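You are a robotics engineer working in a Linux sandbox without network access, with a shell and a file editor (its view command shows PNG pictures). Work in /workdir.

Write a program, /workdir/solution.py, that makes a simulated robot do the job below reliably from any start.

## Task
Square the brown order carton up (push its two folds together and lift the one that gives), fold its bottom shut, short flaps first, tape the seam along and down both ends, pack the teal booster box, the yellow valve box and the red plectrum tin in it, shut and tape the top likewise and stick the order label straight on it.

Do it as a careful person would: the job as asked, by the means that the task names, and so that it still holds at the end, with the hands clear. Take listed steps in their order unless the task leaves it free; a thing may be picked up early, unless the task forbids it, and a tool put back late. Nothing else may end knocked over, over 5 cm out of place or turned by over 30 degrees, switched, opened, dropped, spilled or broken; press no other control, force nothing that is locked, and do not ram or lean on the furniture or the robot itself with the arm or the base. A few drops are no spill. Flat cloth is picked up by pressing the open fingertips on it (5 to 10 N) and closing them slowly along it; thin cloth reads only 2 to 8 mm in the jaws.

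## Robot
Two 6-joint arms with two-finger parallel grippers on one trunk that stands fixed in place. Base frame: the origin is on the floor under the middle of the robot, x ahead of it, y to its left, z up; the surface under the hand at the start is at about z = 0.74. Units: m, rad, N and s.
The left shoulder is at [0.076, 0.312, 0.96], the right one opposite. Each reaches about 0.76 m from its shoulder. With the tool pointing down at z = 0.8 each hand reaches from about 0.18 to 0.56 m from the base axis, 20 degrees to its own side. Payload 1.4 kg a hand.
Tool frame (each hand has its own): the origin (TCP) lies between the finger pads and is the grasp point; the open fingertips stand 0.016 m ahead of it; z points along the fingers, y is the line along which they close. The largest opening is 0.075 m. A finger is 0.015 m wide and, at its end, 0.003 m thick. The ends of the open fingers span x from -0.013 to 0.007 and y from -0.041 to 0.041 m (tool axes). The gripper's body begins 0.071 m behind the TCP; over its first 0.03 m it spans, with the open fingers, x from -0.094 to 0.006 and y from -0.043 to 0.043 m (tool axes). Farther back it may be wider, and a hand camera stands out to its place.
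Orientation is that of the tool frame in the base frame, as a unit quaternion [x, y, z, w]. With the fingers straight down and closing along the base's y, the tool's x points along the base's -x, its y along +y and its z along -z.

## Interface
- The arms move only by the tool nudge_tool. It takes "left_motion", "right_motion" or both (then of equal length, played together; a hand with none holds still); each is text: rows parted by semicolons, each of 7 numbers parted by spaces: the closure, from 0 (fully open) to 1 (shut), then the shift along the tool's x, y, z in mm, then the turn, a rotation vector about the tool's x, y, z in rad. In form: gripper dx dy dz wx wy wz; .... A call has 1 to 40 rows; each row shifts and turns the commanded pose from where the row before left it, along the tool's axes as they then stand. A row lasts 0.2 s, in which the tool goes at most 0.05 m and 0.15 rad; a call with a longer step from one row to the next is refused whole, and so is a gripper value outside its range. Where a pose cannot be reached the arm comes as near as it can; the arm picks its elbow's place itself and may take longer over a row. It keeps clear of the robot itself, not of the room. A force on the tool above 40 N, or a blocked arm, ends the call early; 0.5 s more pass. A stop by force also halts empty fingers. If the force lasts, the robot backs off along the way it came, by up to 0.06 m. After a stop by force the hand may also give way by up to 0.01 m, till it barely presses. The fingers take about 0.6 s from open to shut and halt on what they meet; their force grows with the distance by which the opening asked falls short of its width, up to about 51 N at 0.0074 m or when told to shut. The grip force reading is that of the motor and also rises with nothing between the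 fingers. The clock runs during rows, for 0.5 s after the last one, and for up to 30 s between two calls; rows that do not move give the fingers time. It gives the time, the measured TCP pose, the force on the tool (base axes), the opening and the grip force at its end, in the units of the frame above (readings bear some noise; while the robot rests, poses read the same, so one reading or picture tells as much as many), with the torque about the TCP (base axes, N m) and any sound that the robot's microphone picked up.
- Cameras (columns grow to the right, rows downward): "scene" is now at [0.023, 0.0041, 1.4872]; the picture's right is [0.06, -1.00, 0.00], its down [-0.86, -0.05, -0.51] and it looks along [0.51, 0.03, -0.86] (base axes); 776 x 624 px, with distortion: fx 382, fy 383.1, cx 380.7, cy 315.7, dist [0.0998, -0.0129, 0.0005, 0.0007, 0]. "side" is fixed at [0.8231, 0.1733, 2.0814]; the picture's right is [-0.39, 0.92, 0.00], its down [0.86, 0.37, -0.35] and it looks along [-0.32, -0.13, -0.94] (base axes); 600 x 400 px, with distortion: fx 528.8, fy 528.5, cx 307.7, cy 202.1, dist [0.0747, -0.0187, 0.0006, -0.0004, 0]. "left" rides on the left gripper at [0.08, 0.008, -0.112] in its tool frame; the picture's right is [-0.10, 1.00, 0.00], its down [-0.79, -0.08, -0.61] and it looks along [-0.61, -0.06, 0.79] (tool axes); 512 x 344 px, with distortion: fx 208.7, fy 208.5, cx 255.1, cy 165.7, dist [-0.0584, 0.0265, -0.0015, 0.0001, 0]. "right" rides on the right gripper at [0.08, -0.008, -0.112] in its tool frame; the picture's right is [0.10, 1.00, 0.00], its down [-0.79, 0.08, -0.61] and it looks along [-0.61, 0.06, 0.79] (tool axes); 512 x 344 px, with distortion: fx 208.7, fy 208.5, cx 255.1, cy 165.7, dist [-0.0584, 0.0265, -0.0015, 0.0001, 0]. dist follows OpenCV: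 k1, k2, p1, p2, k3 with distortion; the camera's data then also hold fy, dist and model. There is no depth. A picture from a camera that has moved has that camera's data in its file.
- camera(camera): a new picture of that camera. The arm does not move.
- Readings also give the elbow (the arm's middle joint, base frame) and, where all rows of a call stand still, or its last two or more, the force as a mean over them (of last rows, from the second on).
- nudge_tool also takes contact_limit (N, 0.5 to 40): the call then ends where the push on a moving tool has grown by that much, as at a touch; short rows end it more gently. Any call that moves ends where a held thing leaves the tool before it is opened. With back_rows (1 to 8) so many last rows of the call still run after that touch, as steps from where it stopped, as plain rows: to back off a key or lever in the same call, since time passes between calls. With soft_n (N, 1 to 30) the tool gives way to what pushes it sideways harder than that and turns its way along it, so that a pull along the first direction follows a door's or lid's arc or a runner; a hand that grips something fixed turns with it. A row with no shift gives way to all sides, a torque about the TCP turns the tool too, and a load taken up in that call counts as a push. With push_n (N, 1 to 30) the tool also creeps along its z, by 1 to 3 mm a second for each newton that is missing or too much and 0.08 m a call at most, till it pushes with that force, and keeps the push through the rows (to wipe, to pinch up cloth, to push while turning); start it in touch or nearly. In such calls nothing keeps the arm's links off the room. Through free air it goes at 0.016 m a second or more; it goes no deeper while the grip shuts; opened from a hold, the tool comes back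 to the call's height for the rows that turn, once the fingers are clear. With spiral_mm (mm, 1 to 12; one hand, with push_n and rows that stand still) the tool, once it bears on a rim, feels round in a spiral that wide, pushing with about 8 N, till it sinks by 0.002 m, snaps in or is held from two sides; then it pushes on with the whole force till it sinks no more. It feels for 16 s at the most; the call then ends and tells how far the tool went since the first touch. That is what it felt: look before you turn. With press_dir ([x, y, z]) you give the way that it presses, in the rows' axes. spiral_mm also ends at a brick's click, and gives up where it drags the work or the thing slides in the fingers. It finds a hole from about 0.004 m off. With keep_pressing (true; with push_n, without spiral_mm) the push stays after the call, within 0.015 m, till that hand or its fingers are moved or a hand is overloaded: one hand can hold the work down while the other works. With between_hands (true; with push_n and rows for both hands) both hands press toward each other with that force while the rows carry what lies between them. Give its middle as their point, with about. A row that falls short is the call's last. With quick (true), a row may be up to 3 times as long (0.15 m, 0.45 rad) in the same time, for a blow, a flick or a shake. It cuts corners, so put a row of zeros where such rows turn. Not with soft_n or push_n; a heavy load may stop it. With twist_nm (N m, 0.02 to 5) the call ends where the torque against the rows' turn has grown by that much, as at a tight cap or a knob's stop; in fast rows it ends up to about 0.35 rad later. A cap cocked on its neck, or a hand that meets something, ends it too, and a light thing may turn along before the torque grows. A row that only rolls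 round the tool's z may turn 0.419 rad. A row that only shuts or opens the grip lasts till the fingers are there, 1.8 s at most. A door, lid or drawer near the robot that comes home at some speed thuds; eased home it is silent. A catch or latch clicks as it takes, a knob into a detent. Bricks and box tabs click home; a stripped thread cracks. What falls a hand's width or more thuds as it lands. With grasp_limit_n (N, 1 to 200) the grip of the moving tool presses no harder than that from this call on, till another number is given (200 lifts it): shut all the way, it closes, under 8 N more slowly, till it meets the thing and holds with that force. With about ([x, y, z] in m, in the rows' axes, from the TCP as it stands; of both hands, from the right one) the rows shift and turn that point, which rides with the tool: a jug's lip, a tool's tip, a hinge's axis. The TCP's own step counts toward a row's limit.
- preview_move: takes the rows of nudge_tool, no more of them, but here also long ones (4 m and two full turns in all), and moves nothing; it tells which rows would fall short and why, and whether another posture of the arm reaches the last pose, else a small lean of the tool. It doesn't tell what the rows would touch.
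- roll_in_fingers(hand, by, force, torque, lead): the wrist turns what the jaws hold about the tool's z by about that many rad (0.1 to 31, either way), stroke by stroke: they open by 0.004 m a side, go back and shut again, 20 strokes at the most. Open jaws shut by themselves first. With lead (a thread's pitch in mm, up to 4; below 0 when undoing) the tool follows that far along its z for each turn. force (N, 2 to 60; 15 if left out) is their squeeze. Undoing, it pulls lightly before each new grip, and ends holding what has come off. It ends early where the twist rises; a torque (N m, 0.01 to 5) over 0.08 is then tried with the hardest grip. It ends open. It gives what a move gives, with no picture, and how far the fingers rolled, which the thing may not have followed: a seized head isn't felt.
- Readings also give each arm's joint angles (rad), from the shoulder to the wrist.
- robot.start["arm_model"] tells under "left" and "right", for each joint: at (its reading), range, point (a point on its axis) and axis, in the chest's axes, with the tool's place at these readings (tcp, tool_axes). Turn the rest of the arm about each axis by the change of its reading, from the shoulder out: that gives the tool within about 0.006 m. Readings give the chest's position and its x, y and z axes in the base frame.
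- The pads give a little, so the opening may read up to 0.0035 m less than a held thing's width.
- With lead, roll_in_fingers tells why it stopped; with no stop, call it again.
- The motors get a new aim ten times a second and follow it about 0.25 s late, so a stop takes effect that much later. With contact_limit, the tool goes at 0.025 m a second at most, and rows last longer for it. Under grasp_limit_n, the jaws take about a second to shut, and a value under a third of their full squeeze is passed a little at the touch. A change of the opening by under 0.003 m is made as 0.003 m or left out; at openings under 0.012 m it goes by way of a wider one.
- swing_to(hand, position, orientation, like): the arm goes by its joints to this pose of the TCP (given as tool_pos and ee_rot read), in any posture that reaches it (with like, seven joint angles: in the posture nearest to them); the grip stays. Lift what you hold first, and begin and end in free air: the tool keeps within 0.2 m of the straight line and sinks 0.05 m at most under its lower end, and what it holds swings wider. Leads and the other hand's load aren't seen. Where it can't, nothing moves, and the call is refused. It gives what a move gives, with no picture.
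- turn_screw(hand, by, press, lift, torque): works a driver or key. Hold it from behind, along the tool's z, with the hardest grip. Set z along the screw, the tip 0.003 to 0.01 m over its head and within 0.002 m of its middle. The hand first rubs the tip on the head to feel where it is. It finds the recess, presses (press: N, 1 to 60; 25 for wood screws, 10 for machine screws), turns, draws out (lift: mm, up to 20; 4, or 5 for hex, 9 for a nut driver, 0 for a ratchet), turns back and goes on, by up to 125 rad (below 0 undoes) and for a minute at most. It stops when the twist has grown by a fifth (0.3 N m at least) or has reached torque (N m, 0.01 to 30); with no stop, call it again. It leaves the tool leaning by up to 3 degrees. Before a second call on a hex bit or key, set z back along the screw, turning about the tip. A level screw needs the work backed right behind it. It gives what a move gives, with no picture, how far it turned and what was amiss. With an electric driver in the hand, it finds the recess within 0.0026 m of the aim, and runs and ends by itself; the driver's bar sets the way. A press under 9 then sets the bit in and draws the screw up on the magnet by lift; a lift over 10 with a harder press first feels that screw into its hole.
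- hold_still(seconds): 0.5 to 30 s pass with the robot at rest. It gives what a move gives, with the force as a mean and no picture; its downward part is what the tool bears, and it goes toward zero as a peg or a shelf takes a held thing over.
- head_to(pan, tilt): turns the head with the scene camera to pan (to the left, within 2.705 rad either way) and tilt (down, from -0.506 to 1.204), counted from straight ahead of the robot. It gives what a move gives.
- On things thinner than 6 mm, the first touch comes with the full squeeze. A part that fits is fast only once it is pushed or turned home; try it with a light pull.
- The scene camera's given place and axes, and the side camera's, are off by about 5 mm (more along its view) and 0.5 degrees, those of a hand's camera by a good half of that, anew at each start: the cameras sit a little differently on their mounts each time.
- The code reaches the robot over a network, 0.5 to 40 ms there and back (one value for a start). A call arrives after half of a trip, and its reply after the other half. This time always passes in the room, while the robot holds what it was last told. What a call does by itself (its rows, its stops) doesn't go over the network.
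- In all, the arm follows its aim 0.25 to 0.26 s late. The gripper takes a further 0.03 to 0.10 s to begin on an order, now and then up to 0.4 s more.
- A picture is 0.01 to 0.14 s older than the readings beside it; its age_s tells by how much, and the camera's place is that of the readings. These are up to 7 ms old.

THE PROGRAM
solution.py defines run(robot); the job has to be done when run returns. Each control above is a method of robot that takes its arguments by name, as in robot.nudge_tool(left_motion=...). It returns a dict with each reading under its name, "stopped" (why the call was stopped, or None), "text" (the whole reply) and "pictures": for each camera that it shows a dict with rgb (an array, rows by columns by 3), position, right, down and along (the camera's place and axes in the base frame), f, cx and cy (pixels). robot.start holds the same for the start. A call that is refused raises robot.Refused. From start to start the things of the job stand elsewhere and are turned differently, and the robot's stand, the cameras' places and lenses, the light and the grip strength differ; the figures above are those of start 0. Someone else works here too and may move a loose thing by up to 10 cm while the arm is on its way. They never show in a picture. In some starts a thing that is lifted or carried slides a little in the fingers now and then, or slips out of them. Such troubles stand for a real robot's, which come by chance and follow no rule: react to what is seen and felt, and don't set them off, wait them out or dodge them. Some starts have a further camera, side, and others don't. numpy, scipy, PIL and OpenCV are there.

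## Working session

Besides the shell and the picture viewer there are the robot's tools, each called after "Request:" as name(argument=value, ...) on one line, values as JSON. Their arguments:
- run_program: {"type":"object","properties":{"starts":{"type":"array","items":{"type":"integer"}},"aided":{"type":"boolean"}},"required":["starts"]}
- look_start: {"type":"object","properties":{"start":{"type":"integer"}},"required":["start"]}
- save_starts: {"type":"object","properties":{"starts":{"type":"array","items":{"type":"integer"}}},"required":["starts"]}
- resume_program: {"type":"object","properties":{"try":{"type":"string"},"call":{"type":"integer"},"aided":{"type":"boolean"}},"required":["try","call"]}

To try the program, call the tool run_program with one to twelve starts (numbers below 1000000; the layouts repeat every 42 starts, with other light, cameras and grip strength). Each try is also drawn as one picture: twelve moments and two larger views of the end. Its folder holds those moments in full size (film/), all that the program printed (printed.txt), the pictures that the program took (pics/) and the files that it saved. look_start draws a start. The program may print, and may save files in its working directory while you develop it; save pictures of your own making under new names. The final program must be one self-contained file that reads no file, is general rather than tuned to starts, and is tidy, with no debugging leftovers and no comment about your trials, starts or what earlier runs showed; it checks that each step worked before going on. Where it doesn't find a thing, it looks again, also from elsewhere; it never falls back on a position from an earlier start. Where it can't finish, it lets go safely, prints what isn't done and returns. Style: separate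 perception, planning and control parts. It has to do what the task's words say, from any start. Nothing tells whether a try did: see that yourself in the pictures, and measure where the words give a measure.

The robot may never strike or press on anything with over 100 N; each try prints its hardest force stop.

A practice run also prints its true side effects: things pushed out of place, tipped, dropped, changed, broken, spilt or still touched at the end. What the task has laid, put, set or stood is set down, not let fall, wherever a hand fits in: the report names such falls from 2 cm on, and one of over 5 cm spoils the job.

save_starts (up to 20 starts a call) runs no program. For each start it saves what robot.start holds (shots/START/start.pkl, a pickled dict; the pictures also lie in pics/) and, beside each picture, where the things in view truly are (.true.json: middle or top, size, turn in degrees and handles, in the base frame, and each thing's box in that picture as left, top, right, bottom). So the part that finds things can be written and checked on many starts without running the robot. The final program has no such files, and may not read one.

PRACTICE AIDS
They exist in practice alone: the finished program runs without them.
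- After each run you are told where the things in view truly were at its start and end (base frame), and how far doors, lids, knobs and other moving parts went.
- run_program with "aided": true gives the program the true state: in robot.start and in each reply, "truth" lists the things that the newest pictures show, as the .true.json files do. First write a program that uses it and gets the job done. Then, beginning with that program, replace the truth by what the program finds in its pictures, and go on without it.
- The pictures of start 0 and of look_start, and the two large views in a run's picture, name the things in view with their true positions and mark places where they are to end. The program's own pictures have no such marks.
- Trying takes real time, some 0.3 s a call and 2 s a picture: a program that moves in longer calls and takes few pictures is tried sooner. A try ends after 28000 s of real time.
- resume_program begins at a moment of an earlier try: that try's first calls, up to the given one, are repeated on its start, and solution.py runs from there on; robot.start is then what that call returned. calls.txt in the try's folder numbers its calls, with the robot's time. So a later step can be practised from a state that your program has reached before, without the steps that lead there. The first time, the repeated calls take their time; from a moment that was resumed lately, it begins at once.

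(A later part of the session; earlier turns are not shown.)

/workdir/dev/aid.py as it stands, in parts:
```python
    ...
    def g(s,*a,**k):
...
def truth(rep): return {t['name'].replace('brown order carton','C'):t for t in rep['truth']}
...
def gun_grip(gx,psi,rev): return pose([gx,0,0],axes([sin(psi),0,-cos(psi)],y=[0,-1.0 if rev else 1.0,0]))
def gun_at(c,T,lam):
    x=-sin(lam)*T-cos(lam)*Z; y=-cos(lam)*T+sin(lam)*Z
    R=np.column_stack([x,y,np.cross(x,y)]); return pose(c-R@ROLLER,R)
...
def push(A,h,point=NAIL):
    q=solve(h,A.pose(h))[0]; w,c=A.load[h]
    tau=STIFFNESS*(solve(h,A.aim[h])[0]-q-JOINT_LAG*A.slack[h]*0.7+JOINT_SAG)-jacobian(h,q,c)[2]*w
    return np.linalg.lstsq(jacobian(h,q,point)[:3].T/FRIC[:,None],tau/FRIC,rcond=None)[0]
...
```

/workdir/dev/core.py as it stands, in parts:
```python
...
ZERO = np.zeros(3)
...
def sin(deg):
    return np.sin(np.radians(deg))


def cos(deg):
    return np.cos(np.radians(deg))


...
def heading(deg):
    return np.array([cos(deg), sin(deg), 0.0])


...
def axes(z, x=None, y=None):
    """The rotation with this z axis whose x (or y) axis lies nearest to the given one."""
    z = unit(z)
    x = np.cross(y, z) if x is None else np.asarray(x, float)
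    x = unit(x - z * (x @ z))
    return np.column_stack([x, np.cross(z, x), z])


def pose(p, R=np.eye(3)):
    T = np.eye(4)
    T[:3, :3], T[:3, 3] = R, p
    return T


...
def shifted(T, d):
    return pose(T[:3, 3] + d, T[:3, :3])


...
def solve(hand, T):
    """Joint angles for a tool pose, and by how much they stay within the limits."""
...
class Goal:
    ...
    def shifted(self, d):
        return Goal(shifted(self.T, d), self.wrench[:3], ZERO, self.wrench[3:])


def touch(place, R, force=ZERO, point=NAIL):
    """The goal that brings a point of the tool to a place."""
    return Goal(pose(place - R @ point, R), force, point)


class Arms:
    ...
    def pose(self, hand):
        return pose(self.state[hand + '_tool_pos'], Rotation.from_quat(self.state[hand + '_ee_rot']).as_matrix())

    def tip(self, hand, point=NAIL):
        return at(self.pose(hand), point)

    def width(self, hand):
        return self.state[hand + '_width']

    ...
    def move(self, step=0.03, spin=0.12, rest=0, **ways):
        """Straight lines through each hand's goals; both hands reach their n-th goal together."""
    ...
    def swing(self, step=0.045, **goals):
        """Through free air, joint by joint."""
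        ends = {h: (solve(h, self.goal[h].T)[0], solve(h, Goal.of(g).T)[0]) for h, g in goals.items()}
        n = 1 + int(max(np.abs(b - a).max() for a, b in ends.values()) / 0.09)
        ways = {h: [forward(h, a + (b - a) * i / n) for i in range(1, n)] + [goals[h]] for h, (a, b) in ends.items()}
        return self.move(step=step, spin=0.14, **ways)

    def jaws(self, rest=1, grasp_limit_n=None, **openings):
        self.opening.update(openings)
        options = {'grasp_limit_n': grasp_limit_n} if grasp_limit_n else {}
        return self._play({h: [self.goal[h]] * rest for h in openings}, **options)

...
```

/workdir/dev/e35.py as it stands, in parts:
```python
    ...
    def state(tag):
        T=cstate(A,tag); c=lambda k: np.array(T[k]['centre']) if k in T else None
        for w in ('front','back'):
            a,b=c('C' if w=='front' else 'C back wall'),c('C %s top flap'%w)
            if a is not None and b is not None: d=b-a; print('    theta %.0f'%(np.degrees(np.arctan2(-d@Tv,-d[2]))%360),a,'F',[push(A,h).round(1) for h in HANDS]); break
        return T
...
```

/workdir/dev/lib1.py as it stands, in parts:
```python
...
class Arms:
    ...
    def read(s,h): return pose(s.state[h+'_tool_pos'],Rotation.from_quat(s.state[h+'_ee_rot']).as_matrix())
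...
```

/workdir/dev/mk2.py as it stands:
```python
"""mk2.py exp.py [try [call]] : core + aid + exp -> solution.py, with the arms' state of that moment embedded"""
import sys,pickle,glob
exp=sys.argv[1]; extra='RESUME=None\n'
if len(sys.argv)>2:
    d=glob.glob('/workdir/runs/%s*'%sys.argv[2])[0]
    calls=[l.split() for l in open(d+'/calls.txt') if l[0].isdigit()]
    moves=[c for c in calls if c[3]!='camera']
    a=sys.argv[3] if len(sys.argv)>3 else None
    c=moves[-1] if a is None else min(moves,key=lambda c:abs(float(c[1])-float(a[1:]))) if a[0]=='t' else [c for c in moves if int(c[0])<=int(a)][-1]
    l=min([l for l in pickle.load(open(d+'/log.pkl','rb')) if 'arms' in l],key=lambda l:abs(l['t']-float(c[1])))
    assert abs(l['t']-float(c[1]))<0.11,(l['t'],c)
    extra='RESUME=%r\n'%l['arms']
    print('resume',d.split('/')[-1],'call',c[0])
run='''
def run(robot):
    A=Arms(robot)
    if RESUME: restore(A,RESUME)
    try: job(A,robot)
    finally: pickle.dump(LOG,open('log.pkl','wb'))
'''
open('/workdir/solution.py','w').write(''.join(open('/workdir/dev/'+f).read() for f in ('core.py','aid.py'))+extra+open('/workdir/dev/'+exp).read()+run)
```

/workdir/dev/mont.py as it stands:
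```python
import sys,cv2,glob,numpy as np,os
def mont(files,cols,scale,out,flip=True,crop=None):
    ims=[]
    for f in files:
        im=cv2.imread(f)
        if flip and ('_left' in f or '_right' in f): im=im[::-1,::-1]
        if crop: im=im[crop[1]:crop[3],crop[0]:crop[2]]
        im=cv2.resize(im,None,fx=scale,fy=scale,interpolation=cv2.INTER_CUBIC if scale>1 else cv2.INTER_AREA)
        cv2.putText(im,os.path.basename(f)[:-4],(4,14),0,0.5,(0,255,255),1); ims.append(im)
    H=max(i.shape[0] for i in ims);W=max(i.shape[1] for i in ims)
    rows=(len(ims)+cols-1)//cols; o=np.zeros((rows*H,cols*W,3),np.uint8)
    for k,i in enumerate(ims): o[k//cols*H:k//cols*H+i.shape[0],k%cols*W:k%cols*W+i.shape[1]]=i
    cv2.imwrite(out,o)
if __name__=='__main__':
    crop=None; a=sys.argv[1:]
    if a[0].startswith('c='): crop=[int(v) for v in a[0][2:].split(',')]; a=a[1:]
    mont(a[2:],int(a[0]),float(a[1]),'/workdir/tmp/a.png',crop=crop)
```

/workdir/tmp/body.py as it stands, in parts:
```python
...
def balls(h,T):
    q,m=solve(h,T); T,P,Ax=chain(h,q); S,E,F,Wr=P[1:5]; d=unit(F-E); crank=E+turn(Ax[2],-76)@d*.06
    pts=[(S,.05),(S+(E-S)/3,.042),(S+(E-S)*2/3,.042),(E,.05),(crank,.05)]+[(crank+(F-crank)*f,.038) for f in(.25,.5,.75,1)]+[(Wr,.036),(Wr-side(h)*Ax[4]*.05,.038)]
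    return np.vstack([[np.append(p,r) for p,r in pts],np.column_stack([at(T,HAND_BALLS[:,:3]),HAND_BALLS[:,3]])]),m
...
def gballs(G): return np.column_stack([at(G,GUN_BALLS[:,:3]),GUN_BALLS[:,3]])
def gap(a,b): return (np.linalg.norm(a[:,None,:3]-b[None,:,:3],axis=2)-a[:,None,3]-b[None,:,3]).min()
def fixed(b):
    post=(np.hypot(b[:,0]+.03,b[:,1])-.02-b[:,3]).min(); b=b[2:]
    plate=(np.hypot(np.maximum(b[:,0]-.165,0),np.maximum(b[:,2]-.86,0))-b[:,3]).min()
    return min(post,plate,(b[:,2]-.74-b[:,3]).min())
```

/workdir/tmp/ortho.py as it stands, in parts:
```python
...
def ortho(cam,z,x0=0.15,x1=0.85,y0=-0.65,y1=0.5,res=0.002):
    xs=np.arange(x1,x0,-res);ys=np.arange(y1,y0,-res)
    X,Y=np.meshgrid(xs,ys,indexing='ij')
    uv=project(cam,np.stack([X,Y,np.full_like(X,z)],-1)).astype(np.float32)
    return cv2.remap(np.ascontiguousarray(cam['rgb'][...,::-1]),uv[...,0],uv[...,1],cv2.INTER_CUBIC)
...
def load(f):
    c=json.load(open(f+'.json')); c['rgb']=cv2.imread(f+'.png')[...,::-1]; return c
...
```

Request:
resume_program(try="051_start8", call=217, aided=true)

```text
start 8: the program ran to its end; ended at 290 s after 12 calls; force stops 0; side effects: none; picture: runs/060_start8/film.png
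truly, at the start (base frame, m): brown order carton middle [0.465, 0.09, 0.742], turned -90.0 degrees; teal booster box middle [0.403, 0.35, 0.765], turned -90.0 degrees; brown order carton inside top [0.42, 0.09, 0.818], turned -90.0 degrees; yellow valve box middle [0.486, 0.35, 0.764], turned -90.0 degrees; red plectrum tin middle [0.568, 0.35, 0.755], turned -90.0 degrees; order label middle [0.669, -0.15, 0.815], turned -90.0 degrees; brown order carton back bottom flap middle [0.376, -0.06, 0.751], turned to 0.0 degrees (shut 90.0, open 0.0); brown order carton front bottom flap middle [0.376, 0.09, 0.742], turned to 0.0 degrees (shut 90.0, open 0.0); brown order carton left bottom flap middle [0.38, 0.125, 0.748], turned to 0.0 degrees (shut 90.0, open 0.0); brown order carton back wall middle [0.465, -0.06, 0.751], turned to 178.0 degrees (shut 90.0, open 0.0); order tray middle [0.485, 0.35, 0.746], turned -90.0 degrees; brown order carton left wall middle [0.465, 0.125, 0.748], turned to 2.0 degrees (shut 90.0, open 0.0); brown order carton back top flap middle [0.554, -0.06, 0.751], turned to 0.0 degrees (shut 90.0, open 0.0); brown order carton left top flap middle [0.55, 0.125, 0.748], turned to 0.0 degrees (shut 90.0, open 0.0); brown order carton front top flap middle [0.554, 0.09, 0.742], turned to 0.0 degrees (shut 90.0, open 0.0); red tape gun middle [0.496, -0.3, 0.769], turned 0.0 degrees
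truly, at the end (base frame, m): brown order carton middle [0.419, -0.075, 0.866], turned -21.0 degrees; teal booster box middle [0.403, 0.35, 0.765], turned -90.0 degrees; brown order carton inside top [0.446, -0.003, 0.911], turned -21.0 degrees; yellow valve box middle [0.486, 0.35, 0.764], turned -90.0 degrees; red plectrum tin middle [0.568, 0.35, 0.755], turned -90.0 degrees; order label middle [0.669, -0.15, 0.815], turned -90.0 degrees; label feeder middle [0.695, -0.15, 0.777], turned -90.0 degrees; brown order carton right wall middle [0.553, -0.044, 0.866], turned to 87.4 degrees (shut 90.0, open 0.0); brown order carton right top flap middle [0.553, -0.044, 0.781], turned to 0.0 degrees (shut 90.0, open 0.0); red tape gun middle [0.495, -0.336, 0.769], turned 58.0 degrees; brown order carton front bottom flap middle [0.432, -0.039, 0.917], turned to 90.3 degrees (shut 90.0, open 0.0); brown order carton back bottom flap middle [0.466, 0.031, 0.917], turned to 90.5 degrees (shut 90.0, open 0.0); order tray middle [0.485, 0.35, 0.746], turned -90.0 degrees; brown order carton back wall middle [0.479, 0.066, 0.866], turned to 92.6 degrees (shut 90.0, open 0.0); brown order carton back top flap middle [0.479, 0.065, 0.778], turned to 1.8 degrees (shut 90.0, open 0.0); brown order carton left bottom flap middle [0.379, 0.021, 0.911], turned to 92.9 degrees (shut 90.0, open 0.0)
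truly, parts that move: brown order carton back bottom flap turns from 90 (shut) to 0 (open) degrees: 0 at the start, 0 to 90.5 on the way, 90.5 at the end; brown order carton front bottom flap turns from 90 (shut) to 0 (open) degrees: 0 at the start, 0 to 90.3 on the way, 90.3 at the end; brown order carton left bottom flap turns from 90 (shut) to 0 (open) degrees: 0 at the start, 0 to 93 on the way, 92.9 at the end; brown order carton back wall turns from 90 (shut) to 0 (open) degrees: 178 at the start, 92.6 to 178 on the way, 92.6 at the end; brown order carton left wall turns from 90 (shut) to 0 (open) degrees: 2 at the start, 2 to 87.4 on the way, 87.4 at the end; brown order carton back top flap turns from 90 (shut) to 0 (open) degrees: 0 at the start, 0 to 1.8 on the way, 1.8 at the end; brown order carton left top flap turns from 90 (shut) to 0 (open) degrees: 0 at the start, 0 to 0 on the way, 0 at the end; brown order carton front top flap turns from 90 (shut) to 0 (open) degrees: 0 at the start, 0 to 7.6 on the way, 5.5 at the end
(array([ 0.389,  0.497,  2.072, -0.531,  1.922,  0.172]), np.float64(0.9818372779813598))
(array([-0.066,  0.734,  1.799, -0.418,  0.523, -0.483]), np.float64(0.48792611121876683))
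(array([-0.124,  1.224,  1.013,  0.243,  0.222,  0.674]), np.float64(0.18703220614142815))
{'order label': {'name': 'order label', 'centre': [0.669, -0.15, 0.815], 'size': [0.076, 0.114, 0.0], 'yaw': -90.0, 'tilt': 0, 'foot_top_z': [0.814, 0.816]}, 'label feeder': {'name': 'label feeder', 'centre': [0.695, -0.15, 0.777], 'size': [0.12, 0.118, 0.075], 'yaw': -90.0, 'tilt': 0, 'foot_top_z': [0.74, 0.815]}}
```

```bash
cd /workdir; ls runs/060_start8/pics/*.png; python3 dev/mont.py 2 1.6 runs/060_start8/pics/*right.png
```

```text
runs/060_start8/pics/264_scene.png
runs/060_start8/pics/269_right.png
runs/060_start8/pics/272_right.png
runs/060_start8/pics/276_right.png
```

View /workdir/tmp/a.png

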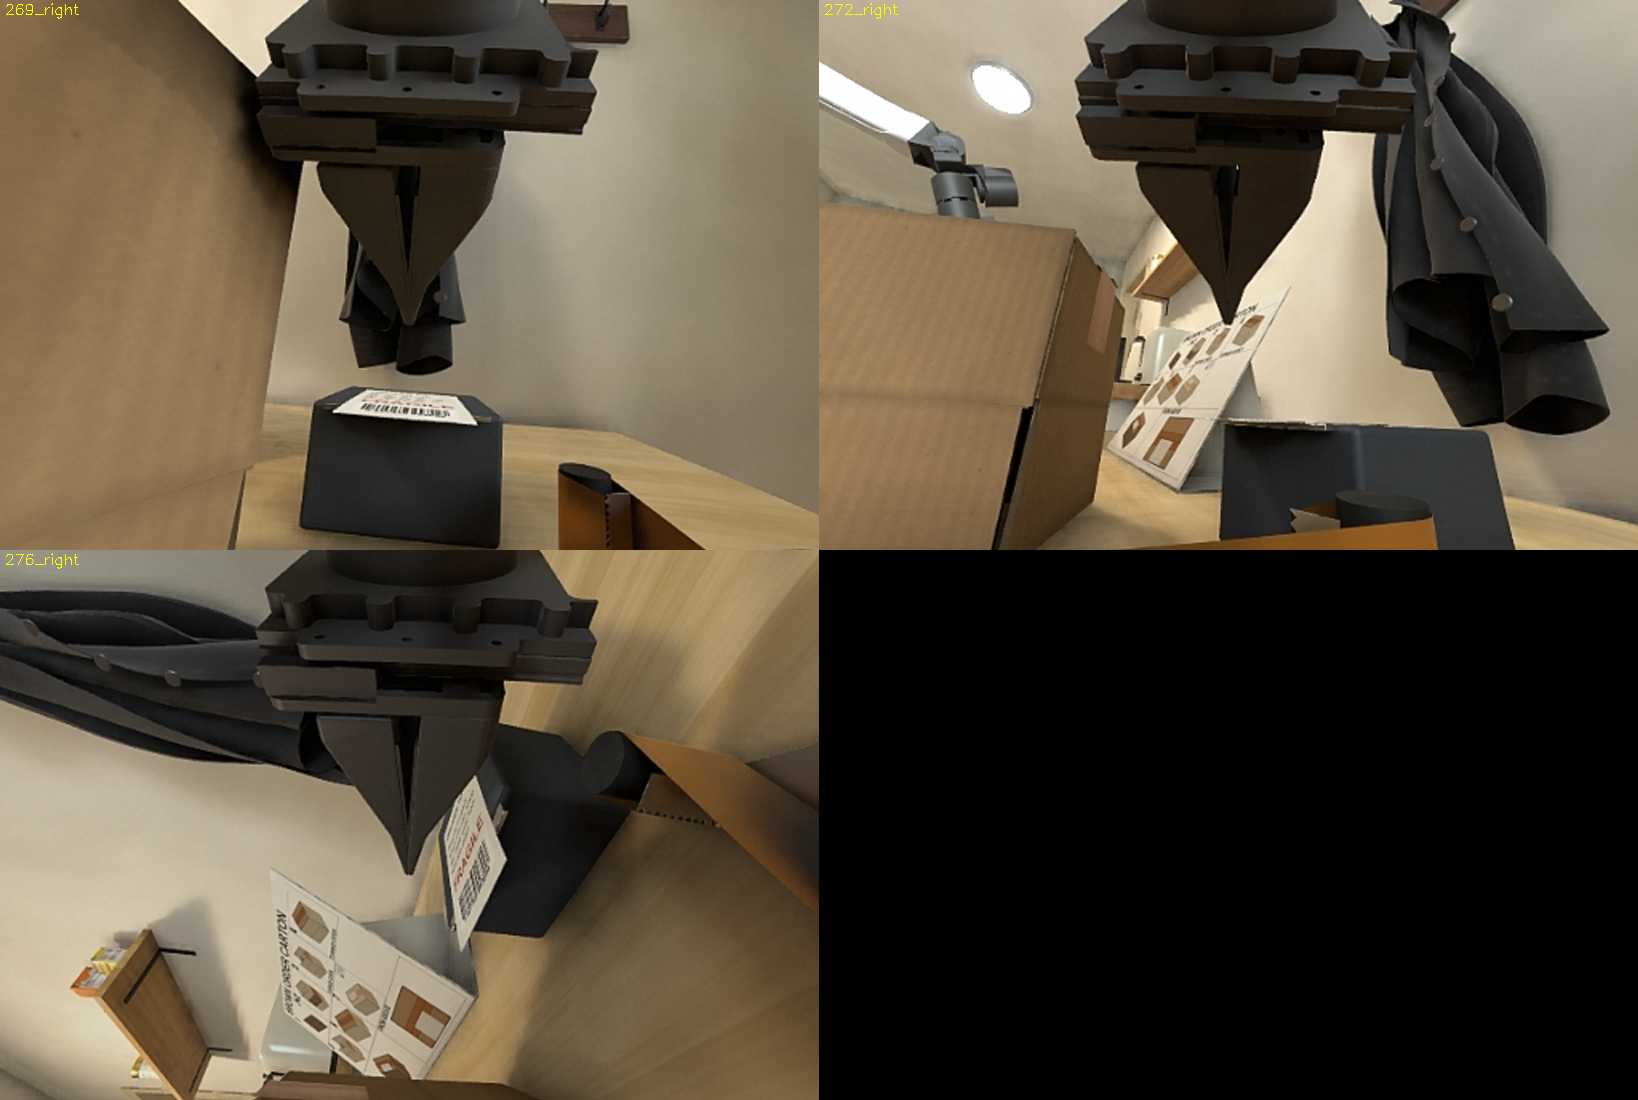

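```bash
cd /workdir; cat tmp/s8.py; cat > tmp/s15.py <<'E'
exec(open('/workdir/tmp/body.py').read())
import sys
E_,r=.1137,.012
WAY=[(-E_-r-.025,-.055,2),(-E_-r,-.055,2),(-E_-r,.02,3),(-.04,r,10),(.03,r,20),(.08,r,32),(.105,r,45),(E_+r,0,52),(E_+r,-.055,52),(E_+r,-.055,30),(E_+r+.02,-.055,28),(E_+r+.02,.03,28)]
def lane(C,az,top,gx,psi):
    Tv=heading(az); rev=gun_grip(gx,psi,True); out=[]
    for s,z,lam in WAY:
        G=gun_at(np.array([*C,top])+s*Tv+z*Z,Tv,lam); b,m=balls('right',G@rev); g=gballs(G)
        out.append((m,fixed(b),fixed(np.vstack([g[:2],g])),gap(b[:9],g)))
    return np.array(out)
for gx,psi in ((.035,15),):
  for az in (135,150,165):
    print('az',az,'gx',gx,psi,' min joint margin*100 / clearance mm   (rows y, cols x .34...52)')
    for y in np.arange(.08,-.15,-.03):
        row=[]
        for x in np.arange(.34,.53,.03):
            o=np.vstack([lane((x,y),az,top,gx,psi) for top in (.919,.8465)]); row.append('%4d/%-4d'%(o[:,0].min()*100,o[:,1:].min()*1000))
        print('%5.2f'%y,*row)
o=lane((.43,-.03),150,.8465,.035,15); print(o); print(lane((.43,-.03),150,.919,.035,15))
E
python3 tmp/s15.py
```

```text
exec(open('/workdir/tmp/body.py').read())
import itertools
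def lane(C,az,psi,top):
    Tv=heading(az); g=gun_grip(.04,psi,True); out=[]
    for s,dz,lam in ((-.15,-.055,3),(-.126,-.005,3),(-.04,.012,10),(.03,.012,20),(.08,.012,30),(.126,0,50),(.126,-.055,52),(.15,-.055,25)):
        G=gun_at(np.array([*C,top+dz])+s*Tv,Tv,lam); b,m=balls('right',G@g); gb=gballs(G)
        own=gap(np.vstack([b[11:],gb]),b[:4])
        out.append((np.vstack([b,gb]),min(m/8,fixed(np.vstack([b,gb[:4]])),own)))
    return out
def best(C,az,psi):
    Tv=heading(az); N=np.cross(Z,Tv); res=[]
    for top in (.922,.848):
        ln=lane(C,az,psi,top); r=min(m for b,m in ln)
        if r<0: return r,
        opts=[]
        for s,a,p in itertools.product((-.05,0,.05),(0,25,50,75),(35,50)):
            d=heading(az-180-a); R=axes(cos(p)*d-sin(p)*Z,x=-d)
            b,m=balls('left',touch(np.array([*C,top])+s*Tv-.062*N,R).T)
            opts.append((min(m/8,min(gap(b,x) for x,_ in ln[2:])),s,a,p))
        res.append((r,)+max(opts))
    return min(min(r[:2]) for r in res),res
if __name__=='__main__':
  xs=np.arange(.34,.50,.03); ys=np.arange(.05,-.16,-.05); azs=(120,135,150,165)
  for psi in (0,10,20,30):
    print('psi',psi,azs,ys.round(2))
    for x in xs[::-1]: print('%.2f'%x,' |'.join(''.join('%4d'%(1000*best((x,y),az,psi)[0]) for y in ys) for az in azs))
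az 135 gx 0.035 15  min joint margin*100 / clearance mm   (rows y, cols x .34...52)
 0.08   39/-3     41/14     40/30     38/33     35/37     30/37     17/37  
 0.05   44/-5     50/13     56/31     57/33     53/37     41/37     23/37  
 0.02   43/-7     49/12     56/31     62/33     63/37     46/37     27/37  
-0.01   42/-10    49/10     56/31     63/33     67/37     49/37     31/37  
-0.04   41/-12    49/10     56/31     63/33     69/37     51/37     33/37  
-0.07   40/-14    48/9      56/31     64/33     67/37     52/37     34/37  
-0.10   39/-14    47/10     53/31     55/33     59/37     51/37     33/37  
-0.13   37/-25    41/2      42/31     45/33     49/37     49/37     31/37  
az 150 gx 0.035 15  min joint margin*100 / clearance mm   (rows y, cols x .34...52)
 0.08   62/-26    69/-4     52/16     35/31     17/37     -1/37    -20/37  
 0.05   61/-29    68/-7     58/16     41/31     23/37      4/37    -15/37  
 0.02   59/-29    67/-6     63/17     46/31     27/37      8/37    -15/37  
-0.01   56/-28    56/-8     57/17     49/31     30/37     11/37    -15/37  
-0.04   45/-46    45/-20    47/10     49/31     32/37     13/37    -15/37  
-0.07   35/-37    35/-15    37/13     38/31     32/37     13/37    -15/37  
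-0.10   27/-14    27/4      27/28     26/31     27/37     12/37    -15/37  
-0.13   20/-14    19/15     16/31     15/31     16/37      8/37    -15/37  
az 165 gx 0.035 15  min joint margin*100 / clearance mm   (rows y, cols x .34...52)
 0.08   49/-31    32/-8     14/19     -7/33    -22/37    -41/37    -61/37  
 0.05   50/-48    38/-17    20/13      2/33    -17/37    -36/37    -56/37  
 0.02   40/-29    38/-8     25/19      6/33    -15/37    -32/37    -52/37  
-0.01   30/-29    26/-2     24/26      8/33    -15/37    -30/37    -50/37  
-0.04   19/-29    15/-2     13/26      9/33    -15/37    -29/37    -49/37  
-0.07    9/-29     5/-2      3/26      2/33    -15/37    -30/37    -50/37  
-0.10    1/-29    -3/-2     -6/26     -6/33    -15/37    -33/37    -54/37  
-0.13   -4/-29   -10/-2    -12/26    -13/33    -20/37    -39/37    -59/37  
[[0.661 0.185 0.037 0.146]
 [0.693 0.185 0.037 0.147]
 [0.704 0.224 0.113 0.148]
 [0.946 0.234 0.105 0.157]
 [0.796 0.199 0.105 0.165]
 [0.682 0.149 0.105 0.168]
 [0.637 0.084 0.104 0.165]
 [0.629 0.043 0.087 0.162]
 [0.549 0.032 0.037 0.162]
 [0.532 0.075 0.037 0.167]
 [0.55  0.07  0.037 0.166]
 [0.794 0.115 0.116 0.166]]
[[0.661 0.218 0.11  0.146]
 [0.693 0.223 0.11  0.147]
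 [0.506 0.224 0.185 0.148]
 [0.946 0.234 0.177 0.157]
 [1.064 0.227 0.177 0.165]
 [0.936 0.158 0.177 0.168]
 [0.856 0.084 0.162 0.165]
 [0.806 0.043 0.132 0.162]
 [0.664 0.043 0.096 0.162]
 [0.731 0.126 0.11  0.167]
 [0.753 0.115 0.11  0.166]
 [1.068 0.115 0.144 0.166]]
```

```bash
cd /workdir; cat tmp/ortho.py; python3 - <<'E'
import pickle
d=pickle.load(open('/workdir/shots/8/start.pkl','rb'))
print(d.keys()); print({k:(v if k!='rgb' else v.shape) for k,v in d['pictures']['scene'].items()})
E
```

```text
import cv2,numpy as np,pickle,sys
def project(cam,P):
    P=np.asarray(P,float); d=P-np.asarray(cam['position'])
    x=d@np.asarray(cam['right']);y=d@np.asarray(cam['down']);z=d@np.asarray(cam['along'])
    x=x/z;y=y/z
    k1,k2,p1,p2,k3=cam['dist'];r2=x*x+y*y;g=1+k1*r2+k2*r2*r2+k3*r2**3
    return np.stack([cam['f']*(x*g+2*p1*x*y+p2*(r2+2*x*x))+cam['cx'],cam['fy']*(y*g+p1*(r2+2*y*y)+2*p2*x*y)+cam['cy']],-1)
def ortho(cam,z,x0=0.15,x1=0.85,y0=-0.65,y1=0.5,res=0.002):
    xs=np.arange(x1,x0,-res);ys=np.arange(y1,y0,-res)
    X,Y=np.meshgrid(xs,ys,indexing='ij')
    uv=project(cam,np.stack([X,Y,np.full_like(X,z)],-1)).astype(np.float32)
    return cv2.remap(np.ascontiguousarray(cam['rgb'][...,::-1]),uv[...,0],uv[...,1],cv2.INTER_CUBIC)
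import json
def load(f):
    c=json.load(open(f+'.json')); c['rgb']=cv2.imread(f+'.png')[...,::-1]; return c
def grid(o,x0,x1,y0,y1,res,s=0.1):
    for x in np.arange(np.ceil(x0/s)*s,x1,s):
        r=int((x1-x)/res); cv2.putText(o,'%.2f'%x,(2,r+4),0,0.4,(0,255,255),1)
        for y in np.arange(np.ceil(y0/s)*s,y1,s): cv2.circle(o,(int((y1-y)/res),r),1,(255,255,0),-1)
    for y in np.arange(np.ceil(y0/s)*s,y1,s):
        c=int((y1-y)/res); cv2.putText(o,'%.2f'%y,(c-14,10),0,0.35,(0,255,255),1)
    return o
def ray(c,u,v):
    K=np.array([[c['f'],0,c['cx']],[0,c['fy'],c['cy']],[0,0,1]])
    x,y=cv2.undistortPoints(np.array([[[u,v]]],float),K,np.array(c['dist'],float))[0,0]
    return np.array(c['position']),np.array(c['along'])+x*np.array(c['right'])+y*np.array(c['down'])
dict_keys(['stopped', 'text', 't', 'left_tool_pos', 'left_ee_rot', 'left_wrist_force', 'left_moment', 'left_width', 'left_grasp_force', 'left_joint angles', 'left_elbow', 'right_tool_pos', 'right_ee_rot', 'right_wrist_force', 'right_moment', 'right_width', 'right_grasp_force', 'right_joint angles', 'right_elbow', 'chest position', 'chest axes', 'head pan, tilt', 'pictures', 'arm_model'])
{'position': array([0.0269, 0.0216, 1.4859]), 'right': array([ 0.2843, -0.9587,  0.    ]), 'down': array([-0.7986, -0.2368, -0.5534]), 'along': array([ 0.5305,  0.1573, -0.8329]), 'f': 268.5, 'cx': 380.7, 'cy': 315.7, 'fy': 269.2, 'dist': array([ 0.0998, -0.0129,  0.0005,  0.0007,  0.    ]), 'model': 'radial', 'age_s': 0.024, 'rgb': (624, 776, 3)}
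```

```bash
cd /workdir; python3 - <<'E'
import sys; sys.path.insert(0,'tmp')
from ortho import *
tiles=[]
for i in range(42):
    c=pickle.load(open('shots/%d/start.pkl'%i,'rb'))['pictures']['scene']
    o=ortho(c,.74,.15,.85,-.62,.52,.0036); cv2.putText(o,str(i),(2,14),0,.55,(0,255,255),2)
    for x in (.2,.3): cv2.line(o,(0,int((.85-x)/.0036)),(12,int((.85-x)/.0036)),(0,255,0),1)
    tiles.append(o)
cv2.imwrite('tmp/a.png',np.vstack([np.hstack(tiles[i:i+6]) for i in range(0,42,6)]))
E
```

```text
(no output)
```

View /workdir/tmp/a.png

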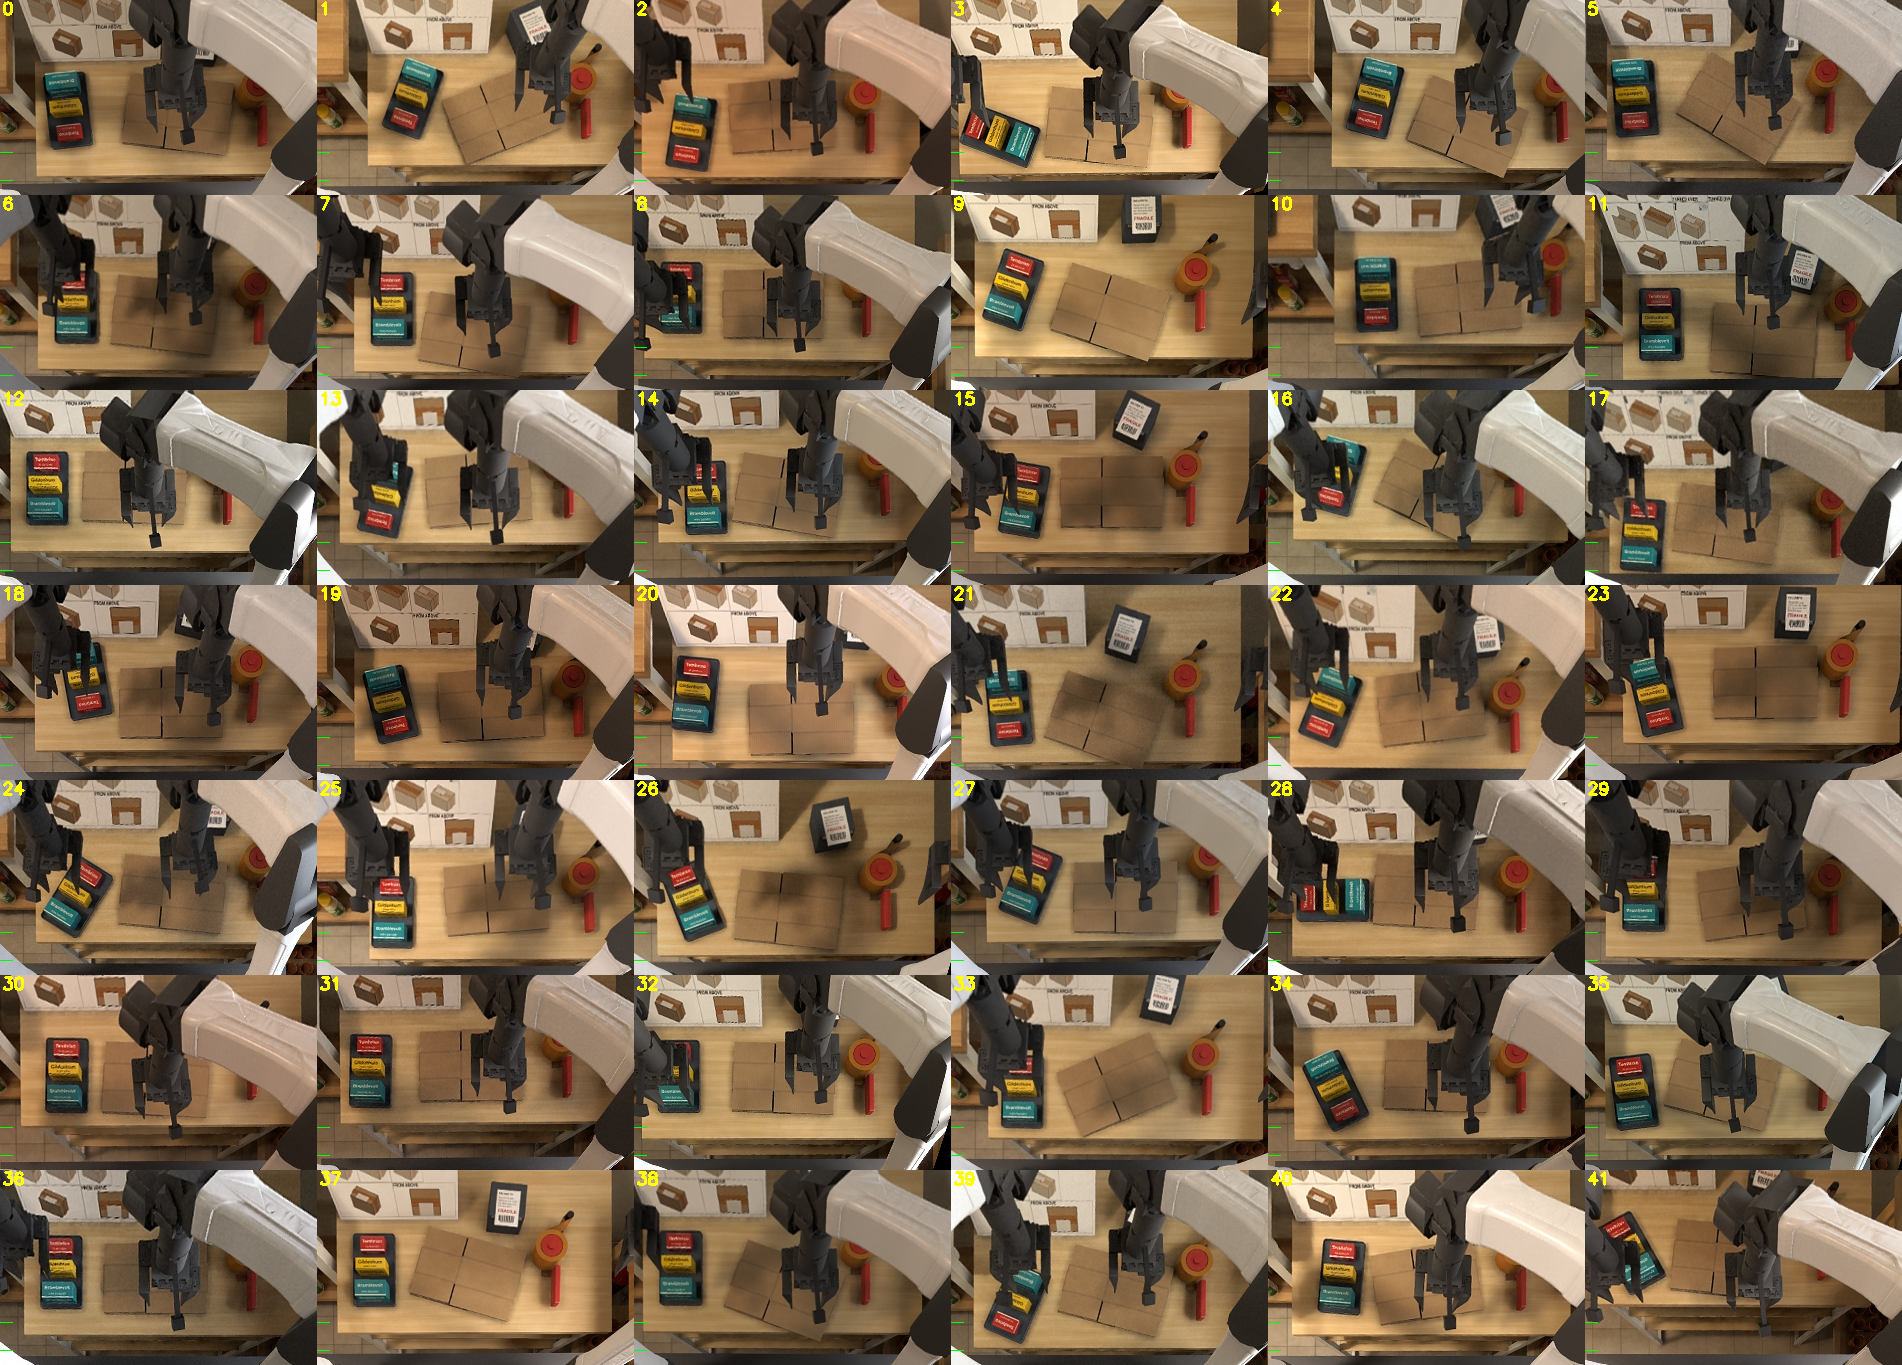

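```bash
cd /workdir
cat > dev/e38.py <<'E'
def job(A,robot):
    def st(tag,cams=('right','side')):
        T={}
        for c in cams: T.update(truth(robot.camera(camera=c)))
        l=T.get('order label',{}); f=T.get('label feeder',{})
        print(tag,A.state['t'],A.tip('right'),'w',A.width('right'),'F',push(A,'right').round(1),l.get('centre'),l.get('size'),l.get('yaw'),l.get('tilt'),f.get('centre'))
    E=np.array([.612,-.15,.815]); d=X
    def grip(p,b,F=ZERO): return touch(p,axes(cos(b)*d-sin(b)*Z,x=-Y),F)
    A.opening['right']=.04; tipp=E+.016*d
    G=grip(tipp,25); print(solve('right',G.T))
    A.swing(right=G.shifted(-.05*G.T[:3,2]+.03*Z),left=pose([.3,.4,1.0],axes([.4,0,-.9],x=-X)))
    A.move(right=[G.shifted(-.04*G.T[:3,2]),G],step=.012,rest=1); st('at')
    A.jaws(right=0,rest=2); st('shut')
    for dx,dz,b in ((.002,.015,30),(.008,.035,40),(.018,.06,45),(.03,.09,45),(.03,.13,35)):
        A.move(right=grip(tipp+dx*d+dz*Z,b),step=.006,rest=1); st('peel')
E
python3 dev/mk2.py e38.py
```

```text
(no output)
```

Request:
run_program(starts=[8], aided=true)

```text
start 8: the program ran to its end; ended at 18 s after 22 calls; force stops 0; side effects: mo label is still touched; picture: runs/061_start8/film.png
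truly, at the start (base frame, m): brown order carton middle [0.465, 0.09, 0.742], turned -90.0 degrees; teal booster box middle [0.403, 0.35, 0.765], turned -90.0 degrees; brown order carton inside top [0.42, 0.09, 0.818], turned -90.0 degrees; yellow valve box middle [0.486, 0.35, 0.764], turned -90.0 degrees; red plectrum tin middle [0.568, 0.35, 0.755], turned -90.0 degrees; order label middle [0.669, -0.15, 0.815], turned -90.0 degrees; brown order carton back bottom flap middle [0.376, -0.06, 0.751], turned to 0.0 degrees (shut 90.0, open 0.0); brown order carton front bottom flap middle [0.376, 0.09, 0.742], turned to 0.0 degrees (shut 90.0, open 0.0); brown order carton left bottom flap middle [0.38, 0.125, 0.748], turned to 0.0 degrees (shut 90.0, open 0.0); brown order carton back wall middle [0.465, -0.06, 0.751], turned to 178.0 degrees (shut 90.0, open 0.0); order tray middle [0.485, 0.35, 0.746], turned -90.0 degrees; brown order carton left wall middle [0.465, 0.125, 0.748], turned to 2.0 degrees (shut 90.0, open 0.0); brown order carton back top flap middle [0.554, -0.06, 0.751], turned to 0.0 degrees (shut 90.0, open 0.0); brown order carton left top flap middle [0.55, 0.125, 0.748], turned to 0.0 degrees (shut 90.0, open 0.0); brown order carton front top flap middle [0.554, 0.09, 0.742], turned to 0.0 degrees (shut 90.0, open 0.0); red tape gun middle [0.496, -0.3, 0.769], turned 0.0 degrees
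truly, at the end (base frame, m): brown order carton middle [0.465, 0.09, 0.742], turned -90.0 degrees; teal booster box middle [0.403, 0.35, 0.765], turned -90.0 degrees; brown order carton inside top [0.42, 0.09, 0.818], turned -90.0 degrees; yellow valve box middle [0.486, 0.35, 0.764], turned -90.0 degrees; red plectrum tin middle [0.568, 0.35, 0.755], turned -90.0 degrees; order label middle [0.682, -0.155, 0.901], turned -90.0 degrees; label feeder middle [0.695, -0.15, 0.777], turned -90.0 degrees; brown order carton right top flap middle [0.55, -0.095, 0.744], turned to -0.0 degrees (shut 90.0, open 0.0); brown order carton back top flap middle [0.554, -0.06, 0.751], turned to 0.0 degrees (shut 90.0, open 0.0); red tape gun middle [0.496, -0.3, 0.769], turned 0.0 degrees; brown order carton back wall middle [0.465, -0.06, 0.751], turned to 178.0 degrees (shut 90.0, open 0.0); order tray middle [0.485, 0.35, 0.746], turned -90.0 degrees; brown order carton front top flap middle [0.554, 0.09, 0.742], turned to 0.0 degrees (shut 90.0, open 0.0); brown order carton back bottom flap middle [0.376, -0.06, 0.751], turned to 0.0 degrees (shut 90.0, open 0.0); brown order carton left top flap middle [0.55, 0.125, 0.748], turned to 0.0 degrees (shut 90.0, open 0.0); kitchen scale tare button middle [0.544, 0.645, 0.899], slid to -0.0 (shut 0.0, open 0.002)
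truly, parts that move: brown order carton back bottom flap turns from 90 (shut) to 0 (open) degrees: 0 at the start, 0 to 0 on the way, 0 at the end; brown order carton front bottom flap turns from 90 (shut) to 0 (open) degrees: 0 at the start, 0 to 0 on the way, 0 at the end; brown order carton left bottom flap turns from 90 (shut) to 0 (open) degrees: 0 at the start, 0 to 0 on the way, 0 at the end; brown order carton back wall turns from 90 (shut) to 0 (open) degrees: 178 at the start, 178 to 178 on the way, 178 at the end; brown order carton left wall turns from 90 (shut) to 0 (open) degrees: 2 at the start, 2 to 2 on the way, 2 at the end; brown order carton back top flap turns from 90 (shut) to 0 (open) degrees: 0 at the start, 0 to 0 on the way, 0 at the end; brown order carton left top flap turns from 90 (shut) to 0 (open) degrees: 0 at the start, 0 to 0 on the way, 0 at the end; brown order carton front top flap turns from 90 (shut) to 0 (open) degrees: 0 at the start, 0 to 0 on the way, 0 at the end
(array([ 0.443,  0.894,  1.83 , -0.676,  1.97 , -1.373]), np.float64(0.685990878931408))
at 7.6 [ 0.629 -0.149  0.82 ] w 0.04 F [ 0.1 -0.2 -0.5] [0.669, -0.15, 0.815] [0.076, 0.114, 0.0] -90.0 0 [0.695, -0.15, 0.777]
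shut 8.8 [ 0.632 -0.148  0.83 ] w 0.0002 F [ 4.1  0.1 -3. ] [0.671, -0.149, 0.823] [0.076, 0.114, 0.0] -90.0 0 [0.695, -0.15, 0.777]
peel 10.2 [ 0.634 -0.149  0.833] w 0.0002 F [-1.2 -0.1 -0.3] [0.672, -0.149, 0.825] [0.076, 0.114, 0.0] -90.0 1 [0.695, -0.15, 0.777]
peel 11.7 [ 0.637 -0.151  0.844] w 0.0002 F [-2.5  0.1  1.6] [0.673, -0.152, 0.832] [0.076, 0.114, 0.0] -90.0 13 [0.695, -0.15, 0.777]
peel 13.5 [ 0.644 -0.151  0.872] w 0.0002 F [-0.1 -0.1 -0.3] [0.675, -0.152, 0.848] [0.076, 0.114, 0.0] -90.0 35 [0.695, -0.15, 0.777]
peel 15.5 [ 0.659 -0.15   0.912] w 0.0002 F [ 1.2 -0.1 -1.1] [0.677, -0.15, 0.874] [0.076, 0.114, 0.0] -90.0 56 [0.695, -0.15, 0.777]
peel 17.7 [ 0.658 -0.151  0.938] w 0.0002 F [-1.2  0.3  1.4] [0.682, -0.155, 0.901] [0.076, 0.114, 0.0] -90.0 49 [0.695, -0.15, 0.777]
```

```bash
cd /workdir; python3 dev/mont.py 4 0.8 runs/061_start8/pics/*_right.png; cp tmp/a.png tmp/b.png; python3 dev/mont.py c=200,60,450,260 4 1.6 runs/061_start8/pics/0[0-9][0-9]_side.png; python3 -c "
import cv2,numpy as np
a,b=cv2.imread('/workdir/tmp/a.png'),cv2.imread('/workdir/tmp/b.png'); w=min(a.shape[1],b.shape[1]); cv2.imwrite('/workdir/tmp/a.png',np.vstack([b[:,:w],a[:,:w]]))"
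```

```text
(no output)
```

View /workdir/tmp/a.png

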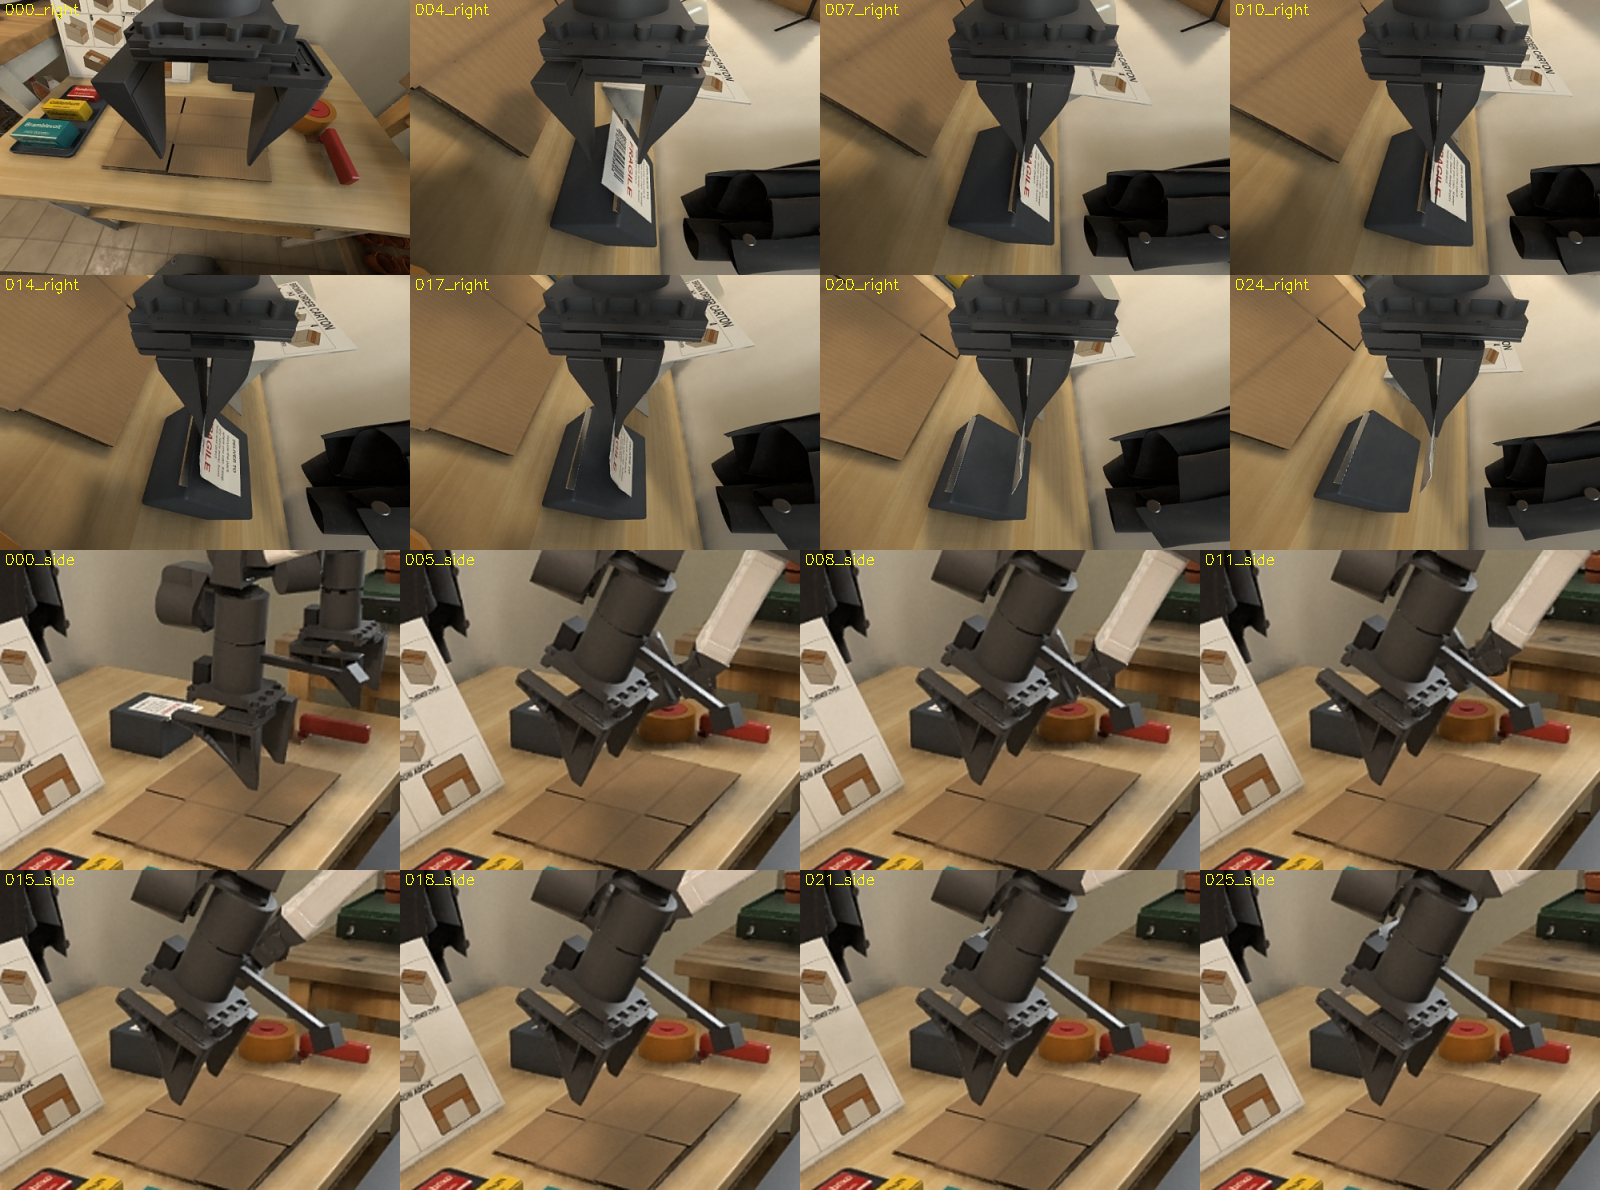

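```bash
cd /workdir; cat > dev/e39.py <<'E'
def job(A,robot):
    def st(tag,cams=('right','scene')):
        T={}
        for c in cams: T.update(truth(robot.camera(camera=c)))
        l=T.get('order label',{}); f=T.get('C',{})
        print(tag,A.state['t'],A.tip('right'),'F',push(A,'right').round(1),l.get('centre'),l.get('size'),l.get('yaw'),l.get('tilt'),l.get('foot_top_z'),f.get('centre'))
    d=X; top=.753; far=np.array([.54,-.03,top])
    def grip(p,b,F=ZERO): return touch(p,axes(cos(b)*d-sin(b)*Z,x=-Y),F)
    def arc(a,b,up=0): return grip(far-.097*cos(a)*d+(.097*sin(a)+up)*Z,b)
    A.move(right=[grip(np.array([.5,-.1,.94]),30),arc(42,30,.02)],rest=1); st('over')
    for a in (42,30,18,8,4):
        A.move(right=arc(a,30),step=.006,rest=1); st('arc %d'%a)
    R=axes(cos(38)*heading(-70)-sin(38)*Z,x=-heading(-70)); A.opening['left']=0
    P=far-.045*d
    A.swing(left=touch(P+.05*Z,R)); A.move(left=[touch(P+.01*Z,R),touch(P,R,-6*Z)],step=.01,rest=1); st('pressed')
    A.jaws(right=.012,rest=2); st('open')
    G=A.goal['right']
    for s in (.01,.02,.04):
        A.move(right=G.shifted(-s*d+s*.3*Z),step=.005,rest=1); st('back')
    A.move(right=G.shifted(-.08*d+.12*Z-.1*Y))
    A.move(left=[touch(far-s*d,R,-5*Z) for s in (.005,.11)],step=.012,rest=1); st('rubbed',('left','scene'))
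    A.move(left=touch(P+.12*Z+.2*Y,R)); st('end',('left','scene'))
E
python3 dev/mk2.py e39.py 061
```

```text
resume 061_start8 call 20
```

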